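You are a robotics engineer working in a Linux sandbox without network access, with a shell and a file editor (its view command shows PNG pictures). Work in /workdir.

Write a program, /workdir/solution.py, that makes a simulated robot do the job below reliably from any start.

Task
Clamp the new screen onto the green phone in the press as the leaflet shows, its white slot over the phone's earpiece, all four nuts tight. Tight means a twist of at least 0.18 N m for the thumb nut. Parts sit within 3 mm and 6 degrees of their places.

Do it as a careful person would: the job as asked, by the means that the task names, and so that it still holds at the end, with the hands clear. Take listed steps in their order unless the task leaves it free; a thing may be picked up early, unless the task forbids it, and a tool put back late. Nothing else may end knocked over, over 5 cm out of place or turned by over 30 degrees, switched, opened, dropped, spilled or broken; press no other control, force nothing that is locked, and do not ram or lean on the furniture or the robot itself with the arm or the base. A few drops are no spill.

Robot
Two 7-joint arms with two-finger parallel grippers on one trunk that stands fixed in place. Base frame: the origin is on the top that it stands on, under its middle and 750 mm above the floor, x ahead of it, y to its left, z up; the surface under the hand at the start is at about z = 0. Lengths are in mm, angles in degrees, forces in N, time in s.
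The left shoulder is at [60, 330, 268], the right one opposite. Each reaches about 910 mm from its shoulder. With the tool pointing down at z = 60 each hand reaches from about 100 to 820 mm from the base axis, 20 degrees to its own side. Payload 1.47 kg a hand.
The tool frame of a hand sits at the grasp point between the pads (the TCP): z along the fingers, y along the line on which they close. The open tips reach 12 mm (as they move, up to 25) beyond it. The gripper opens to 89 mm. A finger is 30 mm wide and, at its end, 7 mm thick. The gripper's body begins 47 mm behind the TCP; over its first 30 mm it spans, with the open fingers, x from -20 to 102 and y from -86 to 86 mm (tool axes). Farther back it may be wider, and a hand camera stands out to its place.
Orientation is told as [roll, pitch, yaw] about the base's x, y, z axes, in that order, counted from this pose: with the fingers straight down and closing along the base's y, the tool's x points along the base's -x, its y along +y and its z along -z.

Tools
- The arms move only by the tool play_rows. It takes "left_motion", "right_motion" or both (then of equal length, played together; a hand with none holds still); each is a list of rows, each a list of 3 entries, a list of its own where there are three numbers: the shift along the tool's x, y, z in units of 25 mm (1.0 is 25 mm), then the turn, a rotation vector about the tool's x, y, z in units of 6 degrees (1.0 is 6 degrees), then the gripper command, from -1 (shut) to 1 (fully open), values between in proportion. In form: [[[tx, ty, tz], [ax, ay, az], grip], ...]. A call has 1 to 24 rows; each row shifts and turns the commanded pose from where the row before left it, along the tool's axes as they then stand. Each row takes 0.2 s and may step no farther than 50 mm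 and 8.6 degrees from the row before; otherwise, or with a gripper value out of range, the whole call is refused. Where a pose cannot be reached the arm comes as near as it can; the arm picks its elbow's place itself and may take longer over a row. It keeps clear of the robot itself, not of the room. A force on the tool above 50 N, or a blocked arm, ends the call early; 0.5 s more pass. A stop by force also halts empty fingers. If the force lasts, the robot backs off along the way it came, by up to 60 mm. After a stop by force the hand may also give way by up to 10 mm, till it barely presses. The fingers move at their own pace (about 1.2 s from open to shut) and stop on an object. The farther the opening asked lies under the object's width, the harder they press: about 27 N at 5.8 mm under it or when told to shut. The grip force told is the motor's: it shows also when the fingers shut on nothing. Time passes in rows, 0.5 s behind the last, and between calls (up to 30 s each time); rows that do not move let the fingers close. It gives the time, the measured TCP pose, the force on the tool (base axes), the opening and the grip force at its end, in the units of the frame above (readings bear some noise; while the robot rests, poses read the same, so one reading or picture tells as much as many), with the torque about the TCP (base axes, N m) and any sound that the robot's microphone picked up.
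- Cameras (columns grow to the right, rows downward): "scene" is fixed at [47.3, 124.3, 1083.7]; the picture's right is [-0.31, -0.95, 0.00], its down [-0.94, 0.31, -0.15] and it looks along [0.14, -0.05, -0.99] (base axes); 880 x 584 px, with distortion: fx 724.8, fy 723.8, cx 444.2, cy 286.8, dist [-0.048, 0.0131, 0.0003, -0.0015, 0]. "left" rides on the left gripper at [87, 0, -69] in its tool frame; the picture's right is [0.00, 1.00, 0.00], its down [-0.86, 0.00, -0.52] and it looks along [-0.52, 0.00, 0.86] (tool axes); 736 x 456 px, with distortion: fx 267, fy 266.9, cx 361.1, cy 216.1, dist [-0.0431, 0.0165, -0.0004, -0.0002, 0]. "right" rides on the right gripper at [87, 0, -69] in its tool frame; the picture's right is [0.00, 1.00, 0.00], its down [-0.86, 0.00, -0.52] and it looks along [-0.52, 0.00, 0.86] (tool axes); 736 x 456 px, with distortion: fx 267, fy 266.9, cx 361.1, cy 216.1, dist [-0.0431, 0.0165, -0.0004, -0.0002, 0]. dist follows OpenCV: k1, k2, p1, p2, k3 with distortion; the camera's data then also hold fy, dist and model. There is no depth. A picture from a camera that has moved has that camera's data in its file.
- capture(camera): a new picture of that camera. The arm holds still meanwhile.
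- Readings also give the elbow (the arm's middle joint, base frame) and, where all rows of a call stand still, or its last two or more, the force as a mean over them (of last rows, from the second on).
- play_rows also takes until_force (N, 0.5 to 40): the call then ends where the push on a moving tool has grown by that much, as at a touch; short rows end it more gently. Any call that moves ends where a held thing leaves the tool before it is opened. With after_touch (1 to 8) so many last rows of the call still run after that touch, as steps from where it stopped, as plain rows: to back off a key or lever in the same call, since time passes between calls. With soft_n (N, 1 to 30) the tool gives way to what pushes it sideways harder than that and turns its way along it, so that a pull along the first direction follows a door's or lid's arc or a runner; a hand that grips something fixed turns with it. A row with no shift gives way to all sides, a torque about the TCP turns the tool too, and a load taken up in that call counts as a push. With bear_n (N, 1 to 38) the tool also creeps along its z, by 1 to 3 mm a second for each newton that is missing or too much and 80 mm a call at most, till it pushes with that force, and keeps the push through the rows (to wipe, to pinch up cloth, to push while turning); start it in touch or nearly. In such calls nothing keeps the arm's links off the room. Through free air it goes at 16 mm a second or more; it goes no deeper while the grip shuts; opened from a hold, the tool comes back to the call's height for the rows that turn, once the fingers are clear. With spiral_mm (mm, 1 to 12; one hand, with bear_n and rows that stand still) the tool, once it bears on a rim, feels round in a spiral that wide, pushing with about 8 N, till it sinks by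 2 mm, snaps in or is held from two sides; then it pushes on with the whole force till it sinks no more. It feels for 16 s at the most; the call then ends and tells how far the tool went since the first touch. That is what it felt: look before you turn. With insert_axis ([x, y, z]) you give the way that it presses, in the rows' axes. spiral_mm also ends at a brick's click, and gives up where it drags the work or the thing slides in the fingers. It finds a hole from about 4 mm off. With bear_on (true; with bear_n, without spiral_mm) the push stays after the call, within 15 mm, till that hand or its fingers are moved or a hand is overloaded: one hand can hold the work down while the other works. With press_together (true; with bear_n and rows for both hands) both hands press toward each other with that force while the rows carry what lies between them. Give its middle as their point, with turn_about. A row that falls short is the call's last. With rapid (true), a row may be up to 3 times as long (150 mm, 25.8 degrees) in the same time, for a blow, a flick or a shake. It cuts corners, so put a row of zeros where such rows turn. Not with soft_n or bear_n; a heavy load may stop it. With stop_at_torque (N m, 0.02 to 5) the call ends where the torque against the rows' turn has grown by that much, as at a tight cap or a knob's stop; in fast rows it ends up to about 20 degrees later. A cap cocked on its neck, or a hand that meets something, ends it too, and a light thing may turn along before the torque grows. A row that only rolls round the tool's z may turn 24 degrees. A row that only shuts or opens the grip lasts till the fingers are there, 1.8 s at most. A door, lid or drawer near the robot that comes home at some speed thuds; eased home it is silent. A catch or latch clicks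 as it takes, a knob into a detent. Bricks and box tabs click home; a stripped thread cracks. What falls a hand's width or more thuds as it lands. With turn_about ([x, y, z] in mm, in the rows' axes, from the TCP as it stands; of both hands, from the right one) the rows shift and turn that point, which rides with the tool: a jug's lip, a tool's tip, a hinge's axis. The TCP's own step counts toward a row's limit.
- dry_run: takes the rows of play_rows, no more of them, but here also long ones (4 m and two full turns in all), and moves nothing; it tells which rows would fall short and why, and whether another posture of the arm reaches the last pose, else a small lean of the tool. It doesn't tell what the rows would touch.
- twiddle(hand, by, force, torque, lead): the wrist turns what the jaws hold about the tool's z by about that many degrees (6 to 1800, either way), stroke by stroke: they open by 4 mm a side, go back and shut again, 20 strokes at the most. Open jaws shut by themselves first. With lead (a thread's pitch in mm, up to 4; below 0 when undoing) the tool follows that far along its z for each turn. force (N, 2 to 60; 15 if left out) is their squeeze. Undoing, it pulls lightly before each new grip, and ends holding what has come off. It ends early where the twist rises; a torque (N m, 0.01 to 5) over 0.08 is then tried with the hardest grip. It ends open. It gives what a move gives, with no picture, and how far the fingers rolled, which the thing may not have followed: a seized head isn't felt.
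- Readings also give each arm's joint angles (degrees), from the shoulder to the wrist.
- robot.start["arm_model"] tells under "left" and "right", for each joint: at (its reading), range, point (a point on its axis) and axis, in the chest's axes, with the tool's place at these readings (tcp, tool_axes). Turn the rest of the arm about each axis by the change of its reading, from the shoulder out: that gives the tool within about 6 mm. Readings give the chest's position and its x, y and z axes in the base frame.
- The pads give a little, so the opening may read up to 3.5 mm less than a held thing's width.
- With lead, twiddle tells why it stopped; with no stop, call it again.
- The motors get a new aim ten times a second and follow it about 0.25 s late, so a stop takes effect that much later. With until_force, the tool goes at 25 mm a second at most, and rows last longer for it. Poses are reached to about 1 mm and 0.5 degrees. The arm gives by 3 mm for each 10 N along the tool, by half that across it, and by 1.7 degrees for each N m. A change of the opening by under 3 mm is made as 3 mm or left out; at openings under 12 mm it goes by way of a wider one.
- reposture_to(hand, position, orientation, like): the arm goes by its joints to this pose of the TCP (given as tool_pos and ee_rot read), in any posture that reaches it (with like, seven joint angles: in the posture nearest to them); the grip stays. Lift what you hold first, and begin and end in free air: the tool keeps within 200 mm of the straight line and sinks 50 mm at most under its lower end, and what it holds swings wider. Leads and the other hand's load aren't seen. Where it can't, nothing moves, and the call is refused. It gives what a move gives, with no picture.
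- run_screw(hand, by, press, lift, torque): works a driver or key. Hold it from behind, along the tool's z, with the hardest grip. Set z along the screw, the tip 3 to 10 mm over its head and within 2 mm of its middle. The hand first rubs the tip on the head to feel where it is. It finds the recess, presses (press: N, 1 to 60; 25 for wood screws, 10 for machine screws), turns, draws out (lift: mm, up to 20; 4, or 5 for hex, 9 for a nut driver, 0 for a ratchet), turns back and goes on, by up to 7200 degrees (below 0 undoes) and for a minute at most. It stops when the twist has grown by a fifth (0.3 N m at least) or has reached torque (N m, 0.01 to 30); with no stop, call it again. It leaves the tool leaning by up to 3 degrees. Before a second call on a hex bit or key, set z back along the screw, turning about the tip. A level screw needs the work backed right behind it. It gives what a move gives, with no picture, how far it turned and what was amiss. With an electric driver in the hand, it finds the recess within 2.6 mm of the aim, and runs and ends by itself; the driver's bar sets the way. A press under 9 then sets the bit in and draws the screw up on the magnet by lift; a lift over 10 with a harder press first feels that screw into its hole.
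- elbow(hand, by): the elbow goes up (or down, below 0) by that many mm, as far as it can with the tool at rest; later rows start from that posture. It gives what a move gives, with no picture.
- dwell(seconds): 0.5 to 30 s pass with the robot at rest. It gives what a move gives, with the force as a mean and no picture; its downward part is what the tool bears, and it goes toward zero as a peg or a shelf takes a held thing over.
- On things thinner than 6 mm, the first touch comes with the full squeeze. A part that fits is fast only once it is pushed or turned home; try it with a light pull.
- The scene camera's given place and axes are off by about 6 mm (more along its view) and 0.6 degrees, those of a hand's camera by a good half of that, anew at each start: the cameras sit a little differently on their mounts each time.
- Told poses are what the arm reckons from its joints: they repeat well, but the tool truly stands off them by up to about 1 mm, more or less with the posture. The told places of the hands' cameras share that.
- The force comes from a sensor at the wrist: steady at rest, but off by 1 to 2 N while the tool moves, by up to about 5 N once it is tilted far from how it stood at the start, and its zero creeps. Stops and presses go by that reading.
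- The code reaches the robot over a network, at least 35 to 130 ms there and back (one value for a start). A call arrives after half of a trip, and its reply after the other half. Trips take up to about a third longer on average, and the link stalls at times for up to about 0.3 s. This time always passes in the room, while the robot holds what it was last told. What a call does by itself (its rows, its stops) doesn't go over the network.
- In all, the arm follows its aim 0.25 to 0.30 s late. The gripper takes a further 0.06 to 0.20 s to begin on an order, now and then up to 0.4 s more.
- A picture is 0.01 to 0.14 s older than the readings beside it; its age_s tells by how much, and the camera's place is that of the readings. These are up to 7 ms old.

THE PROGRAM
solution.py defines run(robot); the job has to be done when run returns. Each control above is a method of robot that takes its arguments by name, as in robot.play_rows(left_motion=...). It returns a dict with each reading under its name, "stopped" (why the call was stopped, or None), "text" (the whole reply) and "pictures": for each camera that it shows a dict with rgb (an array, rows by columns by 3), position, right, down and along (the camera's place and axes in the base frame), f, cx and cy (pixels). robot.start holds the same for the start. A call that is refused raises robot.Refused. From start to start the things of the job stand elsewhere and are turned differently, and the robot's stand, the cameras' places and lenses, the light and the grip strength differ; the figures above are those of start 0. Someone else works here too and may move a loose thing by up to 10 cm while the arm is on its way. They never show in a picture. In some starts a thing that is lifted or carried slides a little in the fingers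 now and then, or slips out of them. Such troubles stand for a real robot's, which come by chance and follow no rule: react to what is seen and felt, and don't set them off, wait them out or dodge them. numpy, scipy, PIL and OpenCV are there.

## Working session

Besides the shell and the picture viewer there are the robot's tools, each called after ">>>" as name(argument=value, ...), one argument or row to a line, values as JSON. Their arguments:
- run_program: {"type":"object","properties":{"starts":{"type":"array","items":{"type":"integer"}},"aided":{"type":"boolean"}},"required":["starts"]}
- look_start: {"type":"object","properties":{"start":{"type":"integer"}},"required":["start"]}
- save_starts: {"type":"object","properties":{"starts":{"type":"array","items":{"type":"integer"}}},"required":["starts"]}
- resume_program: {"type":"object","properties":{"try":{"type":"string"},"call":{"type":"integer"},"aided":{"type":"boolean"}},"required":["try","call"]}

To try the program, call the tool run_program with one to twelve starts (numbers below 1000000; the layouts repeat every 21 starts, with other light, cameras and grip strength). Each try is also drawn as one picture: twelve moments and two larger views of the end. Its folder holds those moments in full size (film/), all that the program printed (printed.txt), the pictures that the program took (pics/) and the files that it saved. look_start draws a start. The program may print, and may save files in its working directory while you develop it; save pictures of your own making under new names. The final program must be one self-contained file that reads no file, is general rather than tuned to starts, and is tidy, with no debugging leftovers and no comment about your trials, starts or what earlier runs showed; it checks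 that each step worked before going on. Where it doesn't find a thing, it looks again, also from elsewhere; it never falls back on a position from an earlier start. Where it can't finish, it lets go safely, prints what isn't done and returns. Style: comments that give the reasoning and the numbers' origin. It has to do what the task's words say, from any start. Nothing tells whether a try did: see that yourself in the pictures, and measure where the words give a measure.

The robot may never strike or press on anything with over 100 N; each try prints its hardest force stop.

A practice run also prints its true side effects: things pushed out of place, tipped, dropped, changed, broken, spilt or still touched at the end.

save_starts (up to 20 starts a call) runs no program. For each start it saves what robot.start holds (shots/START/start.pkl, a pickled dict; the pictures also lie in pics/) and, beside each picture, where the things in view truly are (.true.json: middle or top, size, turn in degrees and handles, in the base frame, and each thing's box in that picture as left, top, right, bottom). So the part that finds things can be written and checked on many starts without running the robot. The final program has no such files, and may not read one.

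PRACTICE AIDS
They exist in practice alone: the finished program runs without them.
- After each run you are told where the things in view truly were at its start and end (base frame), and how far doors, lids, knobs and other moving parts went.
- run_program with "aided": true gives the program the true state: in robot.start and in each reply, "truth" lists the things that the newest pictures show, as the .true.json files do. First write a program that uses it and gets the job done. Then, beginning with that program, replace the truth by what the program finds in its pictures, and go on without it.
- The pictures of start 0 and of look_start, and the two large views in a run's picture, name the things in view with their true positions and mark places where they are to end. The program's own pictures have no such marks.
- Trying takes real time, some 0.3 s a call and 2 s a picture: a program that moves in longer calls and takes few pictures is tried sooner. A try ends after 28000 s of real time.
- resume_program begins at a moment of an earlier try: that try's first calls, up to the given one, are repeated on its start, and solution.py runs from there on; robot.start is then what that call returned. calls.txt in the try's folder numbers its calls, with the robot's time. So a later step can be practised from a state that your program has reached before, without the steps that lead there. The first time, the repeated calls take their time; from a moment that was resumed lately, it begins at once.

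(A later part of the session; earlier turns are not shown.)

```bash
cd /workdir; cat src/j_*.py src/k_*.py
```

```text
# --------------------------------------------------------------------------------------
# One part's trip.
# --------------------------------------------------------------------------------------

class Errand:
    """Fetches a part by a plan and sets it down. `held` is the part's pose in the tool frame."""

    def __init__(self, planner, plan):
        self.planner, self.bench, self.plan = planner, planner.bench, plan
        self.arm, self.part, self.kind, self.width = plan.arm, plan.part, plan.part.kind, plan.grasp.width
        self.held, self.way = inverse(plan.grasp.tool), None

    @property
    def in_hand(self):
        """The pads give, so a part reads up to 3.5 mm narrow; empty fingers go on to 8 mm under it."""
        return -4.5 < self.arm.opening - self.width < 2.5 and self.arm.asked < self.width

    @property
    def goal(self):
        """The plan's goal, as the press was last seen."""
        if self.plan.seat is None:
            return self.plan.goal
        return min((pose for seat, pose in self.bench.goals(self.kind) if seat == self.plan.seat),
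                   key=lambda pose: apart(pose, self.plan.goal)[1])

    def tool_for(self, pose, lift=0.0):
        return raised(pose, lift) @ inverse(self.held)

    def height_left(self):
        return (self.arm.pose @ self.held)[2, 3] - self.goal[2, 3]

    def run(self):
        try:
            self.fetch()
            self.carry()
            self.set_down()
        except OutOfReach:
            raise
        except Setback:
            self.abandon()
            self.bench.lose(self.part)
            raise

    def fetch(self):
        bench, arm, part = self.bench, self.arm, self.part
        bench.use(arm)
        arm.set_opening(self.plan.opening)
        arm.travel(backed(self.tool_for(part.pose), HOVER), self.plan.posture, bench.room())
        bench.follow(part, arm.look(), whole=True)
        self.way = self.planner.way_for(self.plan)
        if self.way is None or not arm.can_follow([self.tool_for(part.pose), *self.way, self.tool_for(self.goal)]):
            raise OutOfReach(f'the {arm.side} arm could not carry the {self.kind} that way')
        arm.move(backed(self.tool_for(part.pose), 24))
        bench.follow(part, arm.look())
        arm.move(self.tool_for(part.pose), step=4, until_force=6)
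        if HEIGHT[self.kind] < 5 and not on_support(self.kind, part.pose) and lean_of(part.pose) < 3:
            self.pinch_up()
        else:
            arm.set_opening(self.width - 8)
        note('grip', arm.opening - self.width, arm.reading('wrist_force'))
        if not self.in_hand:
            raise Setback(f'the fingers did not get hold of the {self.kind}')
        if self.plan.seat is not None:
            # Closing has pushed the part to the middle, so its place in the hand is measured now.
            view = arm.look()
            part.pose = frame(view.tool[:3, 1] * -(inverse(view.tool) @ part.pose @ self.plan.grasp.tool)[1, 3]) @ part.pose
            bench.follow(part, view)
            self.held = inverse(view.tool) @ part.pose

    def pinch_up(self):
        """The tool's height is known to a millimetre, which is too little for a thin part on a flat top.
        So the tips bear on the top while they close."""
        arm = self.arm
        arm.set_opening(self.width + 4)
        arm.press([arm.aim] * 8, 6)
        arm.asked = self.width - 8
        arm.press([arm.aim] * 5, 6)

    def check_grip(self):
        if not self.in_hand:
            raise Setback(f'the {self.kind} slipped out of the fingers')

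    def look(self):
        """Measures the part in the fingers, and the press under it."""
        self.check_grip()
        view = self.arm.look()
        pose, agree = fit_edges(self.kind, view.tool @ self.held, [view], (), (2, 2, 1, 4, 4, 2), (9, *CLOSE))
        slide = untwist(inverse(view.tool @ self.held) @ pose)
        note('held', slide, agree)
        # One view tells a part's place to about a mm, its height to two, and its tilt to two degrees.
        if agree < 0.25 or norm(slide[:2]) > 2.5 or abs(slide[2]) > 3 or norm(slide[3:5]) > 4:
            self.held = inverse(view.tool) @ pose
            raise Setback(f'the {self.kind} has slid in the fingers')
        if norm(slide[:2]) > 1.3:
            self.held = self.held @ shift(*slide[:2])
        self.part.pose = view.tool @ self.held
        self.bench.follow_press(view)

    def carry(self):
        self.arm.move(*self.way)
        self.check_grip()
        if self.plan.seat is not None:
            self.look()

    def lower(self, height, force, step):
        """Goes down to that height over the goal, or till something touches; tells how much height is left.

        A stop takes a quarter of a second to act, and adds 4 N for each mm of the rows' length.
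        """
        self.arm.attempt(self.tool_for(self.goal, height), step=step, until_force=force)
        note('down', untwist(inverse(self.goal) @ self.arm.pose @ self.held)[:3], self.arm.reading('wrist_force'), bool(self.arm.readings['stopped']))
        self.check_grip()
        return self.height_left()

    def feel_round(self, force, width):
        self.arm.press([self.arm.aim] * 2, force, spiral_mm=width)
        note('spiral', untwist(inverse(self.goal) @ self.arm.pose @ self.held)[:3], self.arm.readings['stopped'])

    def line_up(self):
        """Holds the part just over where it will meet the press; tells how high that is over its seat."""
        entry = ENTRY[self.kind] - SEATS[self.kind][0][2]
        self.arm.move(self.tool_for(self.goal, entry + 5), step=15)
        self.look()
        self.arm.move(self.tool_for(self.goal, entry + 1.5))
        return entry

    def drop_in(self):
        """The stops' chamfers lead a flat part in; once past them, it may drop the rest."""
        entry, gap = self.line_up(), drop_gap(self.kind)
        return any(self.lower(gap or -1.5, force, 3) < gap + 2.5 for force in (5, 10, 15)) or self.height_left() < entry - 4

    def slip_on(self):
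        """The pegs and studs end in a narrow tip of 2 mm, and a part often lands on the step under it. Pushed
        hard there, it would tilt in the fingers and jam; so it comes down gently and feels round for the way."""
        entry, gap = self.line_up(), drop_gap(self.kind)
        past, home = entry - 6, gap + 4
        for force, width in ((3, 2), (4, 3), (6, 4), (0, 0)):
            if self.height_left() < past + 1 or self.lower(past, 2, 0.7) < past + 1:
                self.lower(gap or -1.5, 5, 1.5)
            if self.height_left() < home:
                return True
            if force:
                self.feel_round(force + 2 * (self.kind != 'washer'), width)
        return False

    def screw_on(self):
        """Sets a nut on its stud and runs it down, but not home: one nut alone would tip its bar up."""
        for again in range(3):
            self.line_up()
            if self.lower(THREAD - 4, 2, 0.7) > THREAD + 0.7 or again:
                self.feel_round(3, 2)
            place = place_of(inverse(self.goal) @ self.arm.pose @ self.held)
            if norm(place[:2]) < 2.5 and place[2] > THREAD - 5 and catch_thread(self.arm, self.held) and self.in_hand:
                self.part.pose = raised(self.goal, THREAD - 1 - twiddle(self.arm, 1700, 0.06)[0] * PITCH / 360)
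                return True
        return False

    def set_down(self):
        bench, arm, part, seat = self.bench, self.arm, self.part, self.plan.seat
        righted = tipped(part.pose) and seat is None
        if seat is None:
            self.lower(-1.5, 4, 3)
            part.pose, part.relays = raised(self.goal, -lowest_point(self.kind, self.goal)), part.relays + 1
        elif not {'nut': self.screw_on, 'stop': self.slip_on, 'bar': self.slip_on, 'washer': self.slip_on}.get(self.kind, self.drop_in)():
            raise Setback(f'the {self.kind} does not go into its place')
        elif self.kind != 'nut':
            part.pose = self.goal
        self.withdraw()
        if righted:
            return bench.lose(part)
        view = arm.look()
        if seat is not None:
            bench.follow_press(view)
            pose, agree = fit_edges(self.kind, part.pose, [view], bench.others(part), (1.5, 1.5, 1.5, 2, 2, 2), CLOSE)
            note('placed', untwist(inverse(part.pose) @ pose), agree)
            if agree < 0.45 or bench.seat_of(self.kind, pose) != seat:
                raise Setback(f'the {self.kind} does not sit in its place')
        if seat is None or self.kind == 'phone':
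            bench.follow(part, view, whole=True)
        part.seat = seat

    def withdraw(self):
        """Lets go and draws back; near the other arm, the robot may stop the hand short."""
        self.arm.set_opening(max(self.arm.asked, self.width + 10))
        self.arm.attempt(backed(self.arm.aim, HOVER))

    def abandon(self):
        """Lays a part that is still held on the table, lets go and gets the hand clear."""
        planner, arm, part = self.planner, self.arm, self.part
        arm.aim = arm.pose
        if self.in_hand:
            height = OVER_STUDS if apart(arm.aim, self.bench.press.pose)[0] < 200 else CARRY
            free = arm.attempt(raised(arm.aim, max(height - (arm.aim @ self.held)[2, 3], 0)), step=3, until_force=12)
            part.pose = arm.aim @ self.held
            picks = {arm: [Pick(0, (), self.plan.grasp._replace(tool=inverse(self.held)), self.width, arm.joints)]}
            plan = next(filter(None, map(planner.first_workable, planner.table_plans(part, picks))), None) if free else None
            note('LAY DOWN', plan and place_of(plan.goal))
            if plan:
                arm.attempt(*planner.way_for(plan))
            if self.in_hand:
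                arm.attempt(raised(arm.aim, -5 - lowest_point(self.kind, arm.aim @ self.held)), step=3, until_force=4)
        if arm.asked < self.width:
            part.pose = arm.pose @ self.held
        self.withdraw()


# --------------------------------------------------------------------------------------
# The screen, the nuts, and the job as a whole.
# --------------------------------------------------------------------------------------

# The task asks for 0.18 N m. The nuts are turned to a good third more, and count as tight from a tenth more.
TORQUE, TIGHT = 0.25, 0.198


def hover_over(bench, tools, opening, onward=np.eye(4)):
    """Takes the handiest arm to 40 mm behind one of these tool poses, from which it can also make the
    onward motion; gives the arm and that pose."""
    offers = []
    for arm in bench.arms if len(tools) else ():
        postures, strains = arm.approaches(tools)
        moved, reached = arm.links.solve(onward @ tools, postures, 8)
        strains = np.maximum(strains, np.where(reached, arm.links.strain(moved, arm.strangers), np.inf))
        offers += [(strain + 2 * arm.parked + abs(posture[6] - arm.joints[6]) / 300, k, arm, posture)
                   for k, (posture, strain) in enumerate(zip(postures, strains)) if strain < np.inf]
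    for _, k, arm, posture in sorted(offers, key=lambda offer: offer[0])[::2][:4]:
        with contextlib.suppress(OutOfReach):
            bench.use(arm)
            arm.set_opening(opening)
            arm.travel(backed(tools[k], 40), posture, bench.room())
            return arm, tools[k]
    raise OutOfReach('no hand gets there')


def slide_clear(bench, part):
    """A flat part that leans on something, or lies close by it, offers the pads too little of its edges.
    The fingertips bear on its lower half and draw it onto bare wood."""
    room, part.stubborn = bench.room(part), False
    downhill = unit(part.pose[:2, 2]) * min(lean_of(part.pose), WIDTH[part.kind] / 5)
    top = apply(shift(*downhill) @ part.pose, (0, 0, HEIGHT[part.kind]))
    tools = np.array([upright(*top[:2], yaw_of(part.pose) + yaw, top[2]) @ DOWN @ shift(z=-tip_reach(30)) for yaw in (90, -90)])
    for slide in slides(part.kind, part.pose, room)[:6]:
        free = np.all([room.clearance(blend(np.eye(4), slide, share) @ tools, 30, closely=True) > -12 for share in (0, 0.5, 1)], 0)
        with contextlib.suppress(OutOfReach):
            arm, tool = hover_over(bench, tools[free], 30, slide)
            arm.attempt(raised(tool, -3), step=3, until_force=2)
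            arm.press([arm.aim] * 4, 5)
            note('SLIDE', part.kind, place_of(slide), untwist(inverse(tool) @ arm.pose)[2], truth(arm, part.kind))
            arm.press([blend(arm.aim, slide @ arm.aim, share) for share in np.linspace(0, 1, 24)], 5)
            note('slid', place_of(arm.pose), arm.reading('wrist_force'), truth(arm, part.kind), truth(arm, 'screen'))
            arm.attempt(backed(arm.aim, 40))
            part.pose = slide @ part.pose
            return bench.lose(part)
    raise Setback(f'the {part.kind} can be neither grasped nor slid clear')


def settle_screen(bench, screen):
    """The phone's rim leaves the screen half a millimetre a side, so it often lands with an edge on
    the rim. The fingertips bear lightly on it and rub it round in small circles till it has dropped in."""
    phone = bench.seated('phone')[0]
    glass = raised(phone.pose, HEIGHT['phone'])
    arm, on_glass = hover_over(bench, np.array([glass @ turn(z=yaw) @ DOWN @ shift(z=-tip_reach(30)) for yaw in (0, 180)]), 30)
    arm.move(raised(on_glass, 5))
    arm.press([arm.aim] * 6, 3)
    note('touch', untwist(inverse(on_glass) @ arm.pose)[2])
    for _ in range(2):
        arm.press([arm.aim @ shift(*at) for at in (*disc(6, sides=10), *disc(6, sides=10), (0, 0), (0, 0), (0, 0))], 3)
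        note('rubbed', untwist(inverse(on_glass) @ arm.pose)[2])
    arm.attempt(backed(arm.aim, HOVER))
    view = arm.look()
    bench.follow_press(view)
    goal = raised(phone.pose, SEATS['screen'][0][2] - SEATS['phone'][0][2])
    pose, agree = fit_edges('screen', goal, [view], bench.others(screen, phone), (1.5, 1.5, 1, 1, 1, 2), CLOSE)
    note('settled', untwist(inverse(goal) @ pose), agree, heading('screen', pose, [view]))
    if agree < 0.45 or apart(pose, goal)[0] > 3 or apart(pose, goal)[1] > 3 or heading('screen', pose, [view]) < -1:
        bench.lose(screen)
        raise Setback('the screen does not sit in the phone')
    screen.pose, screen.fast = goal, True


def catch_thread(arm, held):
    """Turns a nut that is held on its stud's end under a light push, and tells by a light pull whether it has caught."""
    nut, stroke = arm.aim @ held, 150
    back = max(stroke - arm.roll_left(), 0)
    angles = np.r_[np.linspace(0, back, int(back / 7.5) + 1), np.linspace(back, back - stroke, 21)]
    arm.press([nut @ turn(z=angle) @ inverse(held) for angle in angles], 2)
    seated = arm.aim
    caught = not arm.attempt(backed(seated, 5), step=0.7, until_force=6) and arm.readings['stopped']
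    note('CATCH', back, bool(caught), (seated @ held)[2, 3], (arm.pose @ held)[2, 3], arm.reading('wrist_force'))
    return caught and arm.attempt(seated)


def twiddle(arm, most, torque):
    """Turns a nut down till its twist reaches the torque, or by `most` degrees; tells how far the fingers
    rolled and what twist stopped them."""
    rolled, stopped = 0.0, None
    for _ in range(5):
        if not stopped and rolled < most - 30:
            stopped = arm.call('twiddle', hand=arm.side, by=min(most - rolled, 1800), lead=PITCH, torque=torque)
            rolled += arm.readings.pop('fingers rolled', 0)
            note('twiddle', rolled, arm.pose[2, 3] - tip_reach(28), stopped)
    arm.aim, arm.asked = arm.pose, arm.opening
    told = re.search(r'about ([\d.]+) N m', stopped or '')
    return rolled, float(told[1]) if told else torque * ('rose to the torque' in (stopped or ''))


def tighten(bench, nut):
    """Tightens a nut. It has proved tight once it takes the twist without turning to speak of, and
    only for as long as no other nut turns, which may ease it."""
    grips = np.array([upright(0, 0, yaw, TIPS['nut'] + 1.5) @ DOWN @ shift(z=-tip_reach(WIDTH['nut'])) for yaw in ROUND])
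    tools = nut.pose @ grips
    arm, tool = hover_over(bench, tools[bench.room(nut).fits(tools, WIDTH['nut'], 6, tight=True)], WIDTH['nut'] + 12)
    grip, view, home = inverse(nut.pose) @ tool, arm.look(), SEATS['nut'][0][2]
    bench.follow_press(view)
    pose, agree = max((fit_edges('nut', raised(nut.pose, home + lift - nut.pose[2, 3]), [view], bench.others(nut), (1, 1, 2, 0, 0, 0), CLOSE)
                       for lift in (0, 3, 6)), key=lambda fit: fit[1])
    note('NUT', nut.seat, untwist(inverse(nut.pose) @ pose)[:2], pose[2, 3], agree)
    aside = (place_of(pose) - place_of(nut.pose))[:2]
    if agree < 0.45 or norm(aside) > 5:
        bench.lose(nut)
        raise Setback('a nut is not on its stud')
    # Tightening drags the press about, and from this near the nut shows that more surely than the base does.
    if norm(aside) > 1.5:
        bench.move_press(shift(*aside) @ bench.press.pose)
    nut.pose = raised(nut.pose, max(pose[2, 3], home) - nut.pose[2, 3])
    arm.move(nut.pose @ grip, step=5, until_force=6)
    if nut.pose[2, 3] > home + THREAD - 2.5:
        arm.set_opening(WIDTH['nut'] - 8)
        catch_thread(arm, inverse(grip))
    rolled, twisted = twiddle(arm, 2700, TORQUE)
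    arm.set_opening(WIDTH['nut'] + 12)
    arm.attempt(backed(arm.aim, 40))
    for other in bench.seated('nut') if rolled > 30 else ():
        other.fast = False
    if twisted < TIGHT or rolled < 30 and nut.pose[2, 3] > home + 4:
        raise Setback('a nut does not get tight on its washer')
    nut.fast = rolled <= 30


class Job:
    """Goes by what the bench shows, so that after any setback it simply takes the next step again."""

    def __init__(self, robot):
        self.bench = Bench(robot)
        self.planner = Planner(self.bench)
        # The seats run round the press, so this order of the nuts is crosswise.
        self.crosswise = itertools.cycle((0, 2, 1, 3))

    def undone(self):
        """What is left to do, in the leaflet's order, as (kind, whether it still has to be put on)."""
        for kind in SEATS:
            seated = self.bench.seated(kind)
            yield from [(kind, True)] * (KIT[kind] - len(seated))
            yield from ((kind, False) for part in seated if kind in ('screen', 'nut') and not part.fast)

    def put_on(self, kind):
        if not self.bench.loose(kind):
            return self.bench.search(Part(kind, None))
        for part in self.bench.loose(kind):
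            if part.stubborn and kind in FLAT:
                return slide_clear(self.bench, part)
        plan = self.planner.choose(kind)
        if plan is None:
            # It may also lie otherwise than it seemed to.
            part.stubborn = True
            self.bench.lose(part)
            raise Setback(f'no hand can take the {kind}')
        note('PLAN', plan.part.kind, plan.arm.side, place_of(plan.part.pose), plan.seat, plan.cost, lean_of(plan.part.pose @ plan.grasp.tool), lean_of(plan.goal @ plan.grasp.tool), plan.posture)
        was_propped = propped(kind, plan.part.pose)
        try:
            return Errand(self.planner, plan).run()
        except Setback:
            self.planner.failures[plan.key] += 1
            plan.part.stubborn = was_propped and propped(kind, plan.part.pose)
            raise

    def step(self):
        bench = self.bench
        note('SNAP', snap(bench))
        if bench.press is None:
            bench.first_survey()
        elif bench.lost:
            bench.search(bench.lost.pop())
        else:
            kind, missing = next(self.undone())
            if missing:
                self.put_on(kind)
            elif kind == 'screen':
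                settle_screen(bench, bench.seated('screen')[0])
            else:
                nuts = {nut.seat: nut for nut in bench.seated('nut')}
                tighten(bench, next(nuts[seat] for seat in self.crosswise if not nuts[seat].fast))

    def work(self):
        """Works till all is done, or till 30 steps in a row have brought it no nearer; tells the last trouble."""
        least, idle, trouble = np.inf, 0, None
        while any(self.undone()) and idle < 30:
            try:
                try:
                    self.step()
                except PressMoved:
                    self.bench.find_press()
                    raise
            except Setback as setback:
                note('SETBACK', setback)
                trouble, idle = setback, idle + 1
            left = len(list(self.undone()))
            least, idle = min(left, least), 0 if left < least else idle + 1
        return trouble

    def clear_hands(self):
        for arm in sorted(self.bench.arms, key=lambda arm: arm.parked):
            if arm.reading('finger_force') > 5:
                arm.attempt(raised(arm.aim, -arm.aim[2, 3]), step=3, until_force=4)
                arm.set_opening(arm.opening + 10)
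            with contextlib.suppress(OutOfReach):
                arm.park(self.bench.room())


def run(robot):
    job = Job(robot)
    try:
        trouble = job.work()
    except Exception as error:  # Whatever it is, the hands still have to let go and get clear.
        note('Error', trace())
        trouble = error
    job.clear_hands()
    left = collections.Counter(f'{kind} {"to put on" if missing else "to make fast"}' for kind, missing in job.undone())
    print(f'Not done ({trouble}): ' + ', '.join(f'{count} {what}' for what, count in left.items()) if left
          else 'The screen is clamped on the phone, and all four nuts are tight.')
    note('DONE' if not left else 'GAVE UP')
```

```bash
cd /workdir; cat src/e_*.py src/f_*.py
```

```text
# --------------------------------------------------------------------------------------
# The room that is free: a map of heights over the table.
# --------------------------------------------------------------------------------------

CELL = 2.0
CELLS = grid(TABLE, CELL)
# What can't be seen over counts as this tall: the leaflet's top, the tallest thing within reach.
TALL = 265.0
# The camera mast, measured in the pictures: a round foot and a pole. Between them a plate points
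# ahead and overhangs the table; a map can't hold that, so it is kept as a box, grown by 5 mm.
MAST = (Shape().solid(prism(disc(98), 0, 90)).solid(prism(oblong(70, 32, at=(-22, 0)), 0, TALL))
        .solid(prism(oblong(190, 52, at=(-18, 2)), 0, 0.1)))
OVERHANG = np.array([(-118, -29, 85), (82, 33, 110)])
# An arm's foot: a thin flange under a column. As dry_run tells, the robot keeps its fingers 85 mm from a
# column's axis from 31 mm up; only tips that reach in under that get nearer.
FOOT = Shape().solid(prism(disc(128), 0, 14)).solid(prism(disc(96), 0, TALL))
# The screen's stand is a foot with two ribs, and the washers' rail a strip on a foot, of which only
# the part counts that the fingers could meet.
STAND = functools.reduce(Shape.solid, (prism(oblong(106, 46), 0, 4), *(prism(oblong(10, 40, at=(x, 0)), 0, 12) for x in (42, -42))), Shape())
RAIL = Shape().solid(prism(oblong(190, 22), 0, 4)).solid(prism(oblong(190, 12), 0, 7))
COLUMNS, BERTH, BERTH_FROM = ((60, 330), (60, -330)), 87.0, 29.0


def cells_of(points):
    return (points[..., :2] - (TABLE[0], TABLE[2])) / CELL


def stamp(heights, things):
    """A copy of the map with the things, each a (shape, pose), standing on it."""
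    heights = heights.copy()
    for shape, pose in things:
        for corners in shape.corners:
            points, mask = apply(pose, corners), np.zeros(heights.shape, np.uint8)
            fill(mask, cells_of(points)[:, ::-1])
            np.maximum(heights, mask * np.float32(points[:, 2].max()), out=heights)
    return heights


def carve(views, things):
    """The heights of whatever else stands on the table, the things being known.

    A point is free if views see bare wood or a known thing through it.
    """
    clear = []
    for view in views:
        bare = np.maximum(view.colour('wood') > 0.8, cv2.dilate(view.cover(things), np.ones((7, 7))))
        # Small patches don't count: print and shiny metal can have the wood's colour too.
        clear.append(view.open_view * cv2.morphologyEx(bare, cv2.MORPH_OPEN, np.ones((11, 11))))
    levels = (2, 20, 32, 46, 62, 80, 100, 125, 155, 190, 225, TALL)
    heights, solid = np.zeros(CELLS.shape[:2], np.float32), True
    for low, high in zip(levels, levels[1:]):
        votes = sum(sample(image, view.pixels(CELLS + (0, 0, low))) for view, image in zip(views, clear))
        solid = solid & (votes < (0.9 if low == levels[0] else 1.9))
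        heights[solid] = high
    return heights


def wary(heights, things):
    """Shiny metal mirrors the wood, so carving can cut a tall thing short. The heights are trusted only
    where a hand has to go, within 120 mm of the things; elsewhere all that stands counts as TALL."""
    far = ndimage.distance_transform_edt(stamp(np.zeros_like(heights), things) == 0) * CELL > 120
    return np.where(far & (heights > 0), TALL, heights).astype(np.float32)


def lean_leaflets(heights):
    """Cuts the leaflets down to their true shape: from a long straight foot they lean back at 60 degrees."""
    x = CELLS[:, 0, 0]
    deep = ndimage.minimum_filter1d(heights > 0, 40, axis=0, origin=-20) & (x > 400)[:, None]
    front = np.where(deep.any(0), x[deep.argmax(0)], 0)
    usual = ndimage.median_filter(front, 101)
    runs, count = ndimage.label((abs(front - usual) <= 6) & (front > 410) & (front < 590))
    for run in range(1, count + 1):
        columns = np.flatnonzero(runs == run)
        if len(columns) * CELL > 100:
            span = slice(max(columns[0] - 8, 0), columns[-1] + 9)
            foot = front[columns].min()
            heights[x >= foot, span] = np.minimum(8 + np.tan(np.radians(60)) * (x[x >= foot, None] - foot), TALL)
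    return heights


def open_ends(heights):
    """Where the wood ends along a straight line right across the map, the table ends. A hand may
    reach out over that edge, though nothing can be laid down there."""
    taken = (heights[30:280] > 0).mean(0)
    for side in (1, -1):
        for column in np.flatnonzero((taken[::side][3:] > 0.97) & (taken[::side][:-3] < 0.3)) + 3:
            beyond = heights[:, ::side][:, column - 3:column + 45]
            beyond[beyond == TALL] = 0.1
    return heights


def wall_up(heights):
    """Behind the farthest wood in view stands the room's wall, which no hand gets over."""
    heights[np.flatnonzero((heights == 0).sum(1) > 15).max():] = 1000
    return heights


def widen(heights, by):
    size = 2 * int(np.ceil(by / CELL)) + 1
    return cv2.dilate(heights, cv2.getStructuringElement(cv2.MORPH_ELLIPSE, (size, size)))


def lattice(xs, ys, zs):
    return np.array(list(itertools.product(xs, ys, zs)), float)


@functools.lru_cache(maxsize=None)
def hand_points(opening):
    """Points on the fingers' ends, and on the rest of the hand and the wrist, in the tool frame."""
    tips, rest = [], []
    for k, (low, high) in enumerate(finger_sections(opening)):
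        for share in (0, 0.25, 0.5, 0.75, 1) if k == 1 else (0, 0.5):
            half, inner, outer, z = np.add(low, share * np.subtract(high, low))
            ys = np.linspace(inner, outer, 2 if share % 0.5 else 3 if k < 2 else 4)
            (tips if k < 2 else rest).append(lattice(np.linspace(-half, half, 7 if k < 2 and share in (0, 0.5) else 3), np.r_[ys, -ys], [z]))
    rest.append(lattice(np.linspace(-36, 36, 5), np.linspace(-52, 52, 7), (-47, -100, -150)))
    rest.append(lattice(np.linspace(50, 104, 4), (-22, 0, 22), (-50, -95)))
    rest += [at_height(disc(84, sides=12), z) for z in (-190, -230, -270)]
    return np.concatenate(tips), np.concatenate(rest)


def underside(kind):
    """Points on a part, near enough to each other that no stud on the widened map gets between them."""
    corners = np.concatenate(SHAPES[kind].corners)
    low, high = corners.min(0), corners.max(0)
    return lattice(*(np.linspace(a, b, int((b - a) / 18) + 2) for a, b in zip(low, high)))


# From this far behind a grasp the camera sees all of a part between the fingers.
HOVER = 75.0


def placed(points, poses):
    """The points in each of the poses."""
    return points @ np.swapaxes(poses[:, :3, :3], 1, 2) + poses[:, None, :3, 3]


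def heights_at(heights, places):
    cells = np.clip(cells_of(places).round().astype(int), 0, np.array(heights.shape) - 1)
    return heights[cells[..., 0], cells[..., 1]]


class Room:
    """Tells how far a hand is from what stands on the table."""

    def __init__(self, heights):
        self.bare, self.near, self.wide = heights, widen(heights, 3), widen(heights, 10)

    def headroom(self, heights, points, poses, duck=False, fingers=False):
        """For each pose, how far the points stay above the map; below 0 they are in something.

        Only what ducks may be under the overhang or a column's berth: all else has to be free to go straight up.
        """
        places = placed(points, poses)
        covered = ((places > OVERHANG[0]) & (places < OVERHANG[1]))[..., :3 if duck else 2].all(-1)
        ground = np.maximum(heights_at(heights, places), covered * OVERHANG[1, 2])
        for x, y in COLUMNS if fingers else ():
            ground[(np.hypot(places[..., 0] - x, places[..., 1] - y) < BERTH) & (places[..., 2] > BERTH_FROM * duck)] = TALL
        return (places[..., 2] - ground).min(1)

    def fits(self, poses, width, play, tight=False):
        """Whether a hand can come along its fingers to these poses and close on that width from so much
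        play on each side: the fingers closely, the rest with room."""
        (tips, rest), (closing, _) = hand_points(round(width + 2 * play)), hand_points(round(width + play))
        free = np.ones(len(poses), bool)
        for back in (0, 5, 10, 18, 30, 45, 60, HOVER):
            way, duck = backed(poses[free], back), back < HOVER
            free[free] = ((self.headroom(self.bare if tight else self.near, np.r_[tips, closing], way, duck, True) > -0.5)
                          & (self.headroom(self.near if tight else self.wide, rest, way, duck) > 4))
        return free

    def clearance(self, poses, opening, load=np.zeros((0, 3)), closely=False):
        """The headroom of a travelling hand, with the points of its load."""
        heights, (tips, rest) = self.bare if closely else self.wide, hand_points(round(opening))
        return np.minimum(self.headroom(heights, tips, poses, fingers=True), self.headroom(heights, np.r_[rest, load], poses))


# --------------------------------------------------------------------------------------
# The arms: their postures, and moving them.
# --------------------------------------------------------------------------------------

class Setback(Exception):
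    """A step didn't work out; the job looks again and goes on from what it finds."""


class OutOfReach(Setback):
    """The arm can't do what was planned; nothing has changed on the table."""


class PressMoved(Setback):
    """The press isn't where it was last seen."""


# Balls that stand for an arm: 2 for its column, 5 from the shoulder to the elbow, 4 on to the wrist, and
# 7 in the tool frame for the hand. Their radii give the distances that the robot keeps, as dry_run tells them.
HAND_BALLS = np.array([(0, 0, -240), (0, 0, -165), (0, 41, -75), (0, -41, -75), (87, 0, -70), (0, 22, 0), (0, -22, 0)])
RADII = np.array([63, 63, 63, 55, 55, 60, 65, 65, 65, 62, 80, 82, 75, 48, 48, 22, 25, 25])


class Links:
    """An arm's kinematics from the robot's own model, for many postures at once."""

    def __init__(self, model, chest):
        self.at, self.range = np.array(model['at']), np.array(model['range'])
        self.axes = unit(np.array(model['axis'])) @ chest[:3, :3].T
        self.points = apply(chest, model['point'])
        self.tool = chest @ frame(model['tcp'], np.array(model['tool_axes']).T)
        self.cross = np.cross(np.eye(3), self.axes[:, None])
        self.shoulder = self.points[0]

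    def forward(self, joints):
        """The tool's poses, and a point on each joint's axis with that axis."""
        angles = np.radians(joints - self.at)[..., None, None]
        turns = np.eye(3) + np.sin(angles) * self.cross + (1 - np.cos(angles)) * (self.cross @ self.cross)
        rotation, offset = np.tile(np.eye(3), (len(joints), 1, 1)), np.zeros((len(joints), 3))
        points, axes = [], []
        for k, point in enumerate(self.points):
            points.append(rotation @ point + offset)
            axes.append(rotation @ self.axes[k])
            rotation = rotation @ turns[:, k]
            offset = points[-1] - rotation @ point
        poses = np.tile(np.eye(4), (len(joints), 1, 1))
        poses[:, :3, :3], poses[:, :3, 3] = rotation, offset
        return poses @ self.tool, np.stack(points, 1), np.stack(axes, 1)

    def solve(self, goals, joints, rounds):
        """Moves each posture to its goal by the least joint motion; also tells which got there."""
        low, high = self.range[:, 0] + 3, self.range[:, 1] - 3
        for done in range(rounds + 1):
            poses, points, axes = self.forward(joints)
            # A radian of the tool's turn counts as 250 mm, the length of the hand from the wrist.
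            turning = Rotation.from_matrix(goals[:, :3, :3] @ np.swapaxes(poses[:, :3, :3], 1, 2)).as_rotvec()
            error = np.c_[goals[:, :3, 3] - poses[:, :3, 3], 250 * turning]
            if done == rounds or norm(error).max() < 1:
                return joints, norm(error) < 2
            effect = np.concatenate([np.cross(axes, poses[:, None, :3, 3] - points), 250 * axes], 2)
            for _ in range(2):
                square = np.swapaxes(effect, 1, 2) @ effect + 100 * np.eye(6)
                step = np.degrees(effect @ np.linalg.solve(square, error[..., None]))[..., 0]
                # A joint that is at its limit and would go on is left out, and the others try again.
                effect = effect * ~((joints <= low) & (step < 0) | (joints >= high) & (step > 0))[..., None]
            joints = np.clip(joints + step / np.maximum(abs(step).max(1, keepdims=True) / 30, 1), low, high)

    def balls(self, joints):
        """The centres of the balls that stand for the arm; see RADII."""
        poses, points, _ = self.forward(joints)
        column = np.broadcast_to(self.shoulder - np.outer((180, 90), (0, 0, 1)), (len(joints), 2, 3))
        upper = np.linspace(points[:, 1], points[:, 2], 5, axis=1)
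        fore = np.linspace(points[:, 3], points[:, 4], 5, axis=1)[:, 1:]
        return np.concatenate([column, upper, fore, placed(HAND_BALLS, poses)], 1)

    def gap(self, joints, strangers):
        """How far each posture keeps the arm from itself and from the strangers, which are balls too."""
        balls = self.balls(joints)
        own = norm(balls[:, 9:, None] - balls[:, None, :6]) - RADII[9:, None] - RADII[:6]
        other = norm(balls[:, 4:, None] - strangers[:, :3]) - RADII[4:, None] - strangers[:, 3]
        return np.minimum(own.min((1, 2)), other.min((1, 2)))

    def strain(self, joints, strangers):
        """How awkward each posture is: 0 for a relaxed one, infinite for one that isn't clear."""
        gap = self.gap(joints, strangers)
        margin = np.minimum(joints - self.range[:, 0], self.range[:, 1] - joints)
        strain = ((ramp(margin, 25, 0) ** 2).sum(1) * 2 + ramp(gap, 25, 0) ** 2 * 5
                  + (joints[:, 2] / 90) ** 2 + (joints[:, 4] / 120) ** 2 + 3 * ramp(joints[:, 5], 15, 0)
                  # Nearly stretched out, the arm can't lift straight up.
                  + 3 * ramp(joints[:, 3], 45, 20))
        return np.where(gap > 0, strain, np.inf)

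    def postures(self, goals, strangers):
        """The easiest posture for each goal, and its strain."""
        # Seeds: the plain posture and, for goals near the arm's own foot, the elbow swung to either
        # side; each with the hand at three turns.
        kinds = np.array([(0, 0, 0, 120, 0, 60), (30, -25, -30, 160, -20, 45), (-30, -25, 30, 160, 20, 45)], float)
        goals = np.array(goals)
        away = goals[:, :3, 3] - self.shoulder
        bearing = np.degrees(np.arctan2(away[:, 1], away[:, 0])) * self.axes[0, 2]
        near = norm(away[:, :2]) < 260
        tries = [(k, np.r_[seed[0] + bearing[k], seed[1:], roll]) for k in np.flatnonzero(norm(away[:, :2]) < 900)
                 for seed in (kinds if near[k] else kinds[:1]) for roll in (-120, 0, 120)]
        best, least = np.zeros((len(goals), 7)), np.full(len(goals), np.inf)
        if tries:
            owners, seeds = map(np.array, zip(*tries))
            joints, reached = self.solve(goals[owners], seeds, 25)
            for k, posture, strain in zip(owners, joints, np.where(reached, self.strain(joints, strangers), np.inf)):
                if strain < least[k]:
                    best[k], least[k] = posture, strain
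        return best, least


# The pole that carries the scene camera leans back from the mast's plate; as balls (x, y, z, radius).
POLE = np.linspace((-2, 0, 104, 35), (-110, 0, 583, 35), 12)


class Arm:
    """One arm and its camera. `aim` is the pose that the robot was last told, as well as it is known."""

    def __init__(self, robot, side, readings):
        self.robot, self.side, self.readings = robot, side, readings
        chest = frame(readings['chest position'], np.array(readings['chest axes']).T)
        self.links, self.mount = Links(readings['arm_model'][side], chest), Mount()
        self.skew, self.asked = np.eye(4), OPEN
        self.aim = self.pose
        # Parked, the hand is out to its own side, far enough for the upper arm to stand straight up.
        self.outward = 1 if side == 'left' else -1
        self.rest = upright(*self.links.shoulder[:2] + (260, 370 * self.outward), 180 + 55 * self.outward, TALL + 75) @ DOWN
        self.rest_posture = self.links.postures([self.rest], POLE)[0]
        self.strangers = POLE
        self.parked = False

    def reading(self, name):
        return self.readings[f'{self.side}_{name}']

    @property
    def pose(self):
        return self.mount.arm @ tool_pose(self.reading('tool_pos'), self.reading('ee_rot')) @ self.skew

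    @property
    def joints(self):
        return np.array(self.reading('joint angles'))

    @property
    def opening(self):
        return self.reading('gripper_width')

    def call(self, tool, **arguments):
        """Moves by one of the robot's tools; tells why it stopped early or was refused, if so."""
        self.parked = False
        try:
            self.readings.update(getattr(self.robot, tool)(**arguments))
        except self.robot.Refused as refusal:
            self.readings['stopped'] = f'refused: {refusal}'
        return self.readings['stopped']

    def look(self):
        view = View(self.robot.capture(camera=self.side)['pictures'][self.side], self.mount, self.opening)
        # The camera's told pose and the tool's differ by some tenths of a mm. Parts are measured
        # from the camera, so the tool is reckoned from there too.
        change = inverse(self.pose) @ view.tool
        self.skew, self.aim = self.skew @ change, self.aim @ change
        return view

    def rows(self, poses, step, turn_step):
        rows, here = [], self.aim
        for pose in poses:
            distance, angle = apart(here, pose)
            count = int(max(distance / step, angle / turn_step)) + 1
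            for there in [blend(here, pose, k / count) for k in range(1, count + 1)]:
                motion, here = untwist(inverse(here) @ there), there
                rows.append([(motion[:3] / 25).tolist(), (motion[3:] / 6).tolist(), 2 * self.asked / OPEN - 1])
        return rows

    def play(self, rows, **options):
        for first in range(0, len(rows), 24):
            stopped = self.call('play_rows', **{f'{self.side}_motion': rows[first:first + 24]}, **options)
            if stopped:
                self.aim = self.pose
                return stopped
        return None

    def attempt(self, *poses, step=30.0, **options):
        """Goes through the poses in straight lines; tells whether it got to the last."""
        if self.play(self.rows(poses, step, 8.0), **options):
            return False
        distance, angle = apart(poses[-1], self.pose)
        reached = distance < 4 and angle < 2
        # Each move lands with a scatter of some 0.4 mm that doesn't last, so only half of a miss is believed.
        self.aim = blend(poses[-1], self.pose, 0.5) if reached else self.pose
        return reached

    def move(self, *poses, **options):
        # After a call that has pressed on something, the robot's aim may lie off its pose; one miss shows by how much.
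        if not (self.attempt(*poses, **options) or not self.readings['stopped'] and self.attempt(poses[-1], **options)):
            raise Setback(f'the {self.side} hand did not get where it should ({self.readings["stopped"]})')

    def press(self, poses, force, **options):
        """Goes through the poses while the tool bears along its fingers with that force."""
        self.play(self.rows(poses, 4, 8), bear_n=force, **options)
        self.aim = self.pose

    def roll_left(self):
        """How far the wrist can still roll about the tool's z, the way that screws a nut on."""
        way = np.sign(self.links.axes[6] @ self.links.tool[:3, 2])
        return (way * (self.links.range[6] - self.joints[6])).max() - 5

    def can_follow(self, poses):
        """The robot's own word on whether its rows get through these poses from here."""
        poses = [poses[k] for k in np.unique(np.linspace(0, len(poses) - 1, 24).round().astype(int))]
        try:
            return 'short' not in self.robot.dry_run(**{f'{self.side}_motion': self.rows(poses, 1e3, 1e3)})['text']
        except self.robot.Refused:
            return False

    def set_opening(self, opening):
        self.asked = float(np.clip(opening, 0, OPEN))
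        if abs(self.opening - self.asked) > 1:
            self.play(self.rows([self.aim], 1, 1))

    def swing(self, posture, pose=None):
        """Goes to a posture by the joints. The robot strays at most 200 mm from the straight line and
        50 mm under it, so a swing that comes near those bounds is made in halves."""
        way = self.links.forward(np.linspace(self.joints, posture, 21))[0]
        places = way[:, :3, 3]
        if (norm(places - np.linspace(places[0], places[-1], 21)).max() > 130
                or places[:, 2].min() < places[[0, -1], 2].min() - 30):
            return self.swing((self.joints + posture) / 2) and self.swing(posture, pose)
        pose = way[-1] if pose is None else pose
        told = inverse(self.mount.arm) @ pose @ inverse(self.skew)
        stopped = self.call('reposture_to', hand=self.side, position=place_of(told).tolist(),
                            orientation=roll_pitch_yaw(told).tolist(), like=posture.tolist())
        self.aim = self.pose
        if stopped and stopped.startswith('refused'):
            # Rows may come nearer to the other arm than a swing may.
            return self.attempt(*way[2:-1:2], pose, step=45)
        return not stopped and apart(pose, self.pose)[0] < 10

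    def approaches(self, goals):
        """The easiest posture for each goal, and its strain there or on the way in."""
        postures, strains = self.links.postures(goals, self.strangers)
        behind, reached = self.links.solve(backed(goals, HOVER), postures, 8)
        return postures, np.maximum(strains, np.where(reached, self.links.strain(behind, self.strangers), np.inf))

    def drawn_in(self, pose):
        """The pose moved to where the arm turns freely: 340 mm from the shoulder, ahead of the mast,
        and over all that stands."""
        away = (place_of(pose) - self.links.shoulder) * (1, 1, 0)
        bearing = self.outward * max(self.outward * np.degrees(np.arctan2(away[1], away[0])), -50)
        return at_least(frame(apply(turn(z=bearing), (340, 0, 0)) - away) @ pose, TALL + 75)

    def routes(self, goal, posture, room):
        """Free ways to over a goal, as (poses, postures): direct and low ones first, then high and drawn-in ones."""
        for first, last, drawn_in in ((110, 110, 0), (170, 110, 0), (170, 170, 0), (110, 110, 1), (170, 170, 1),
                                      (240, 240, 1), (TALL + 75, TALL + 75, 0), (TALL + 75, 110, 1), (110, TALL + 75, 1)):
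            start, end = at_least(self.aim, first), at_least(goal, last)
            stations = [start, self.drawn_in(start), self.drawn_in(end), end] if drawn_in else [start, end]
            seeds = np.repeat([self.joints, posture], len(stations) // 2, 0)
            postures, reached = self.links.solve(np.array(stations), seeds, 20)
            way = np.concatenate([np.linspace(a, b, 30) for a, b in zip(postures, postures[1:])])
            # Between its ends the swing may differ from this guess, and is given more room.
            spare = np.minimum(np.sin(np.linspace(0, np.pi, len(way))) * 5, 1)
            if (reached.all() and (self.links.gap(way, self.strangers) > 15 * spare - 15).all()
                    and (room.clearance(self.links.forward(way)[0], self.opening) >= 30 * spare).all()):
                yield stations, postures

    def draw_in(self, room):
        """Gets out of a cramped posture along straight lines, on which the robot itself keeps its arms apart."""
        inside = self.drawn_in(self.aim)
        for start in (at_least(self.aim, height) for height in (110, 170, 240, TALL + 75)):
            if (room.clearance(np.array([blend(start, inside, k / 40) for k in range(41)]), self.opening) > 10).all():
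                return self.attempt(start, inside, step=45)
        return False

    def travel(self, goal, posture, room):
        """Takes the empty hand to a pose. A way that the robot gives up is planned anew from where it ended."""
        for skip in (0, 0, 2):
            for stations, postures in itertools.islice(self.routes(goal, posture, room), skip, skip + 1):
                if apart(self.aim, stations[0])[0] > 2:
                    self.attempt(stations[0], step=45)
                if all(map(self.swing, postures[1:], stations[1:])) and (
                        apart(stations[-1], goal)[0] < 2 or self.attempt(goal, step=45)):
                    return
            self.draw_in(room)
        raise OutOfReach(f'there is no free way for the {self.side} hand')

    def park(self, room):
        if not self.parked:
            self.travel(self.rest, self.rest_posture[0], room)
            self.parked = True
```

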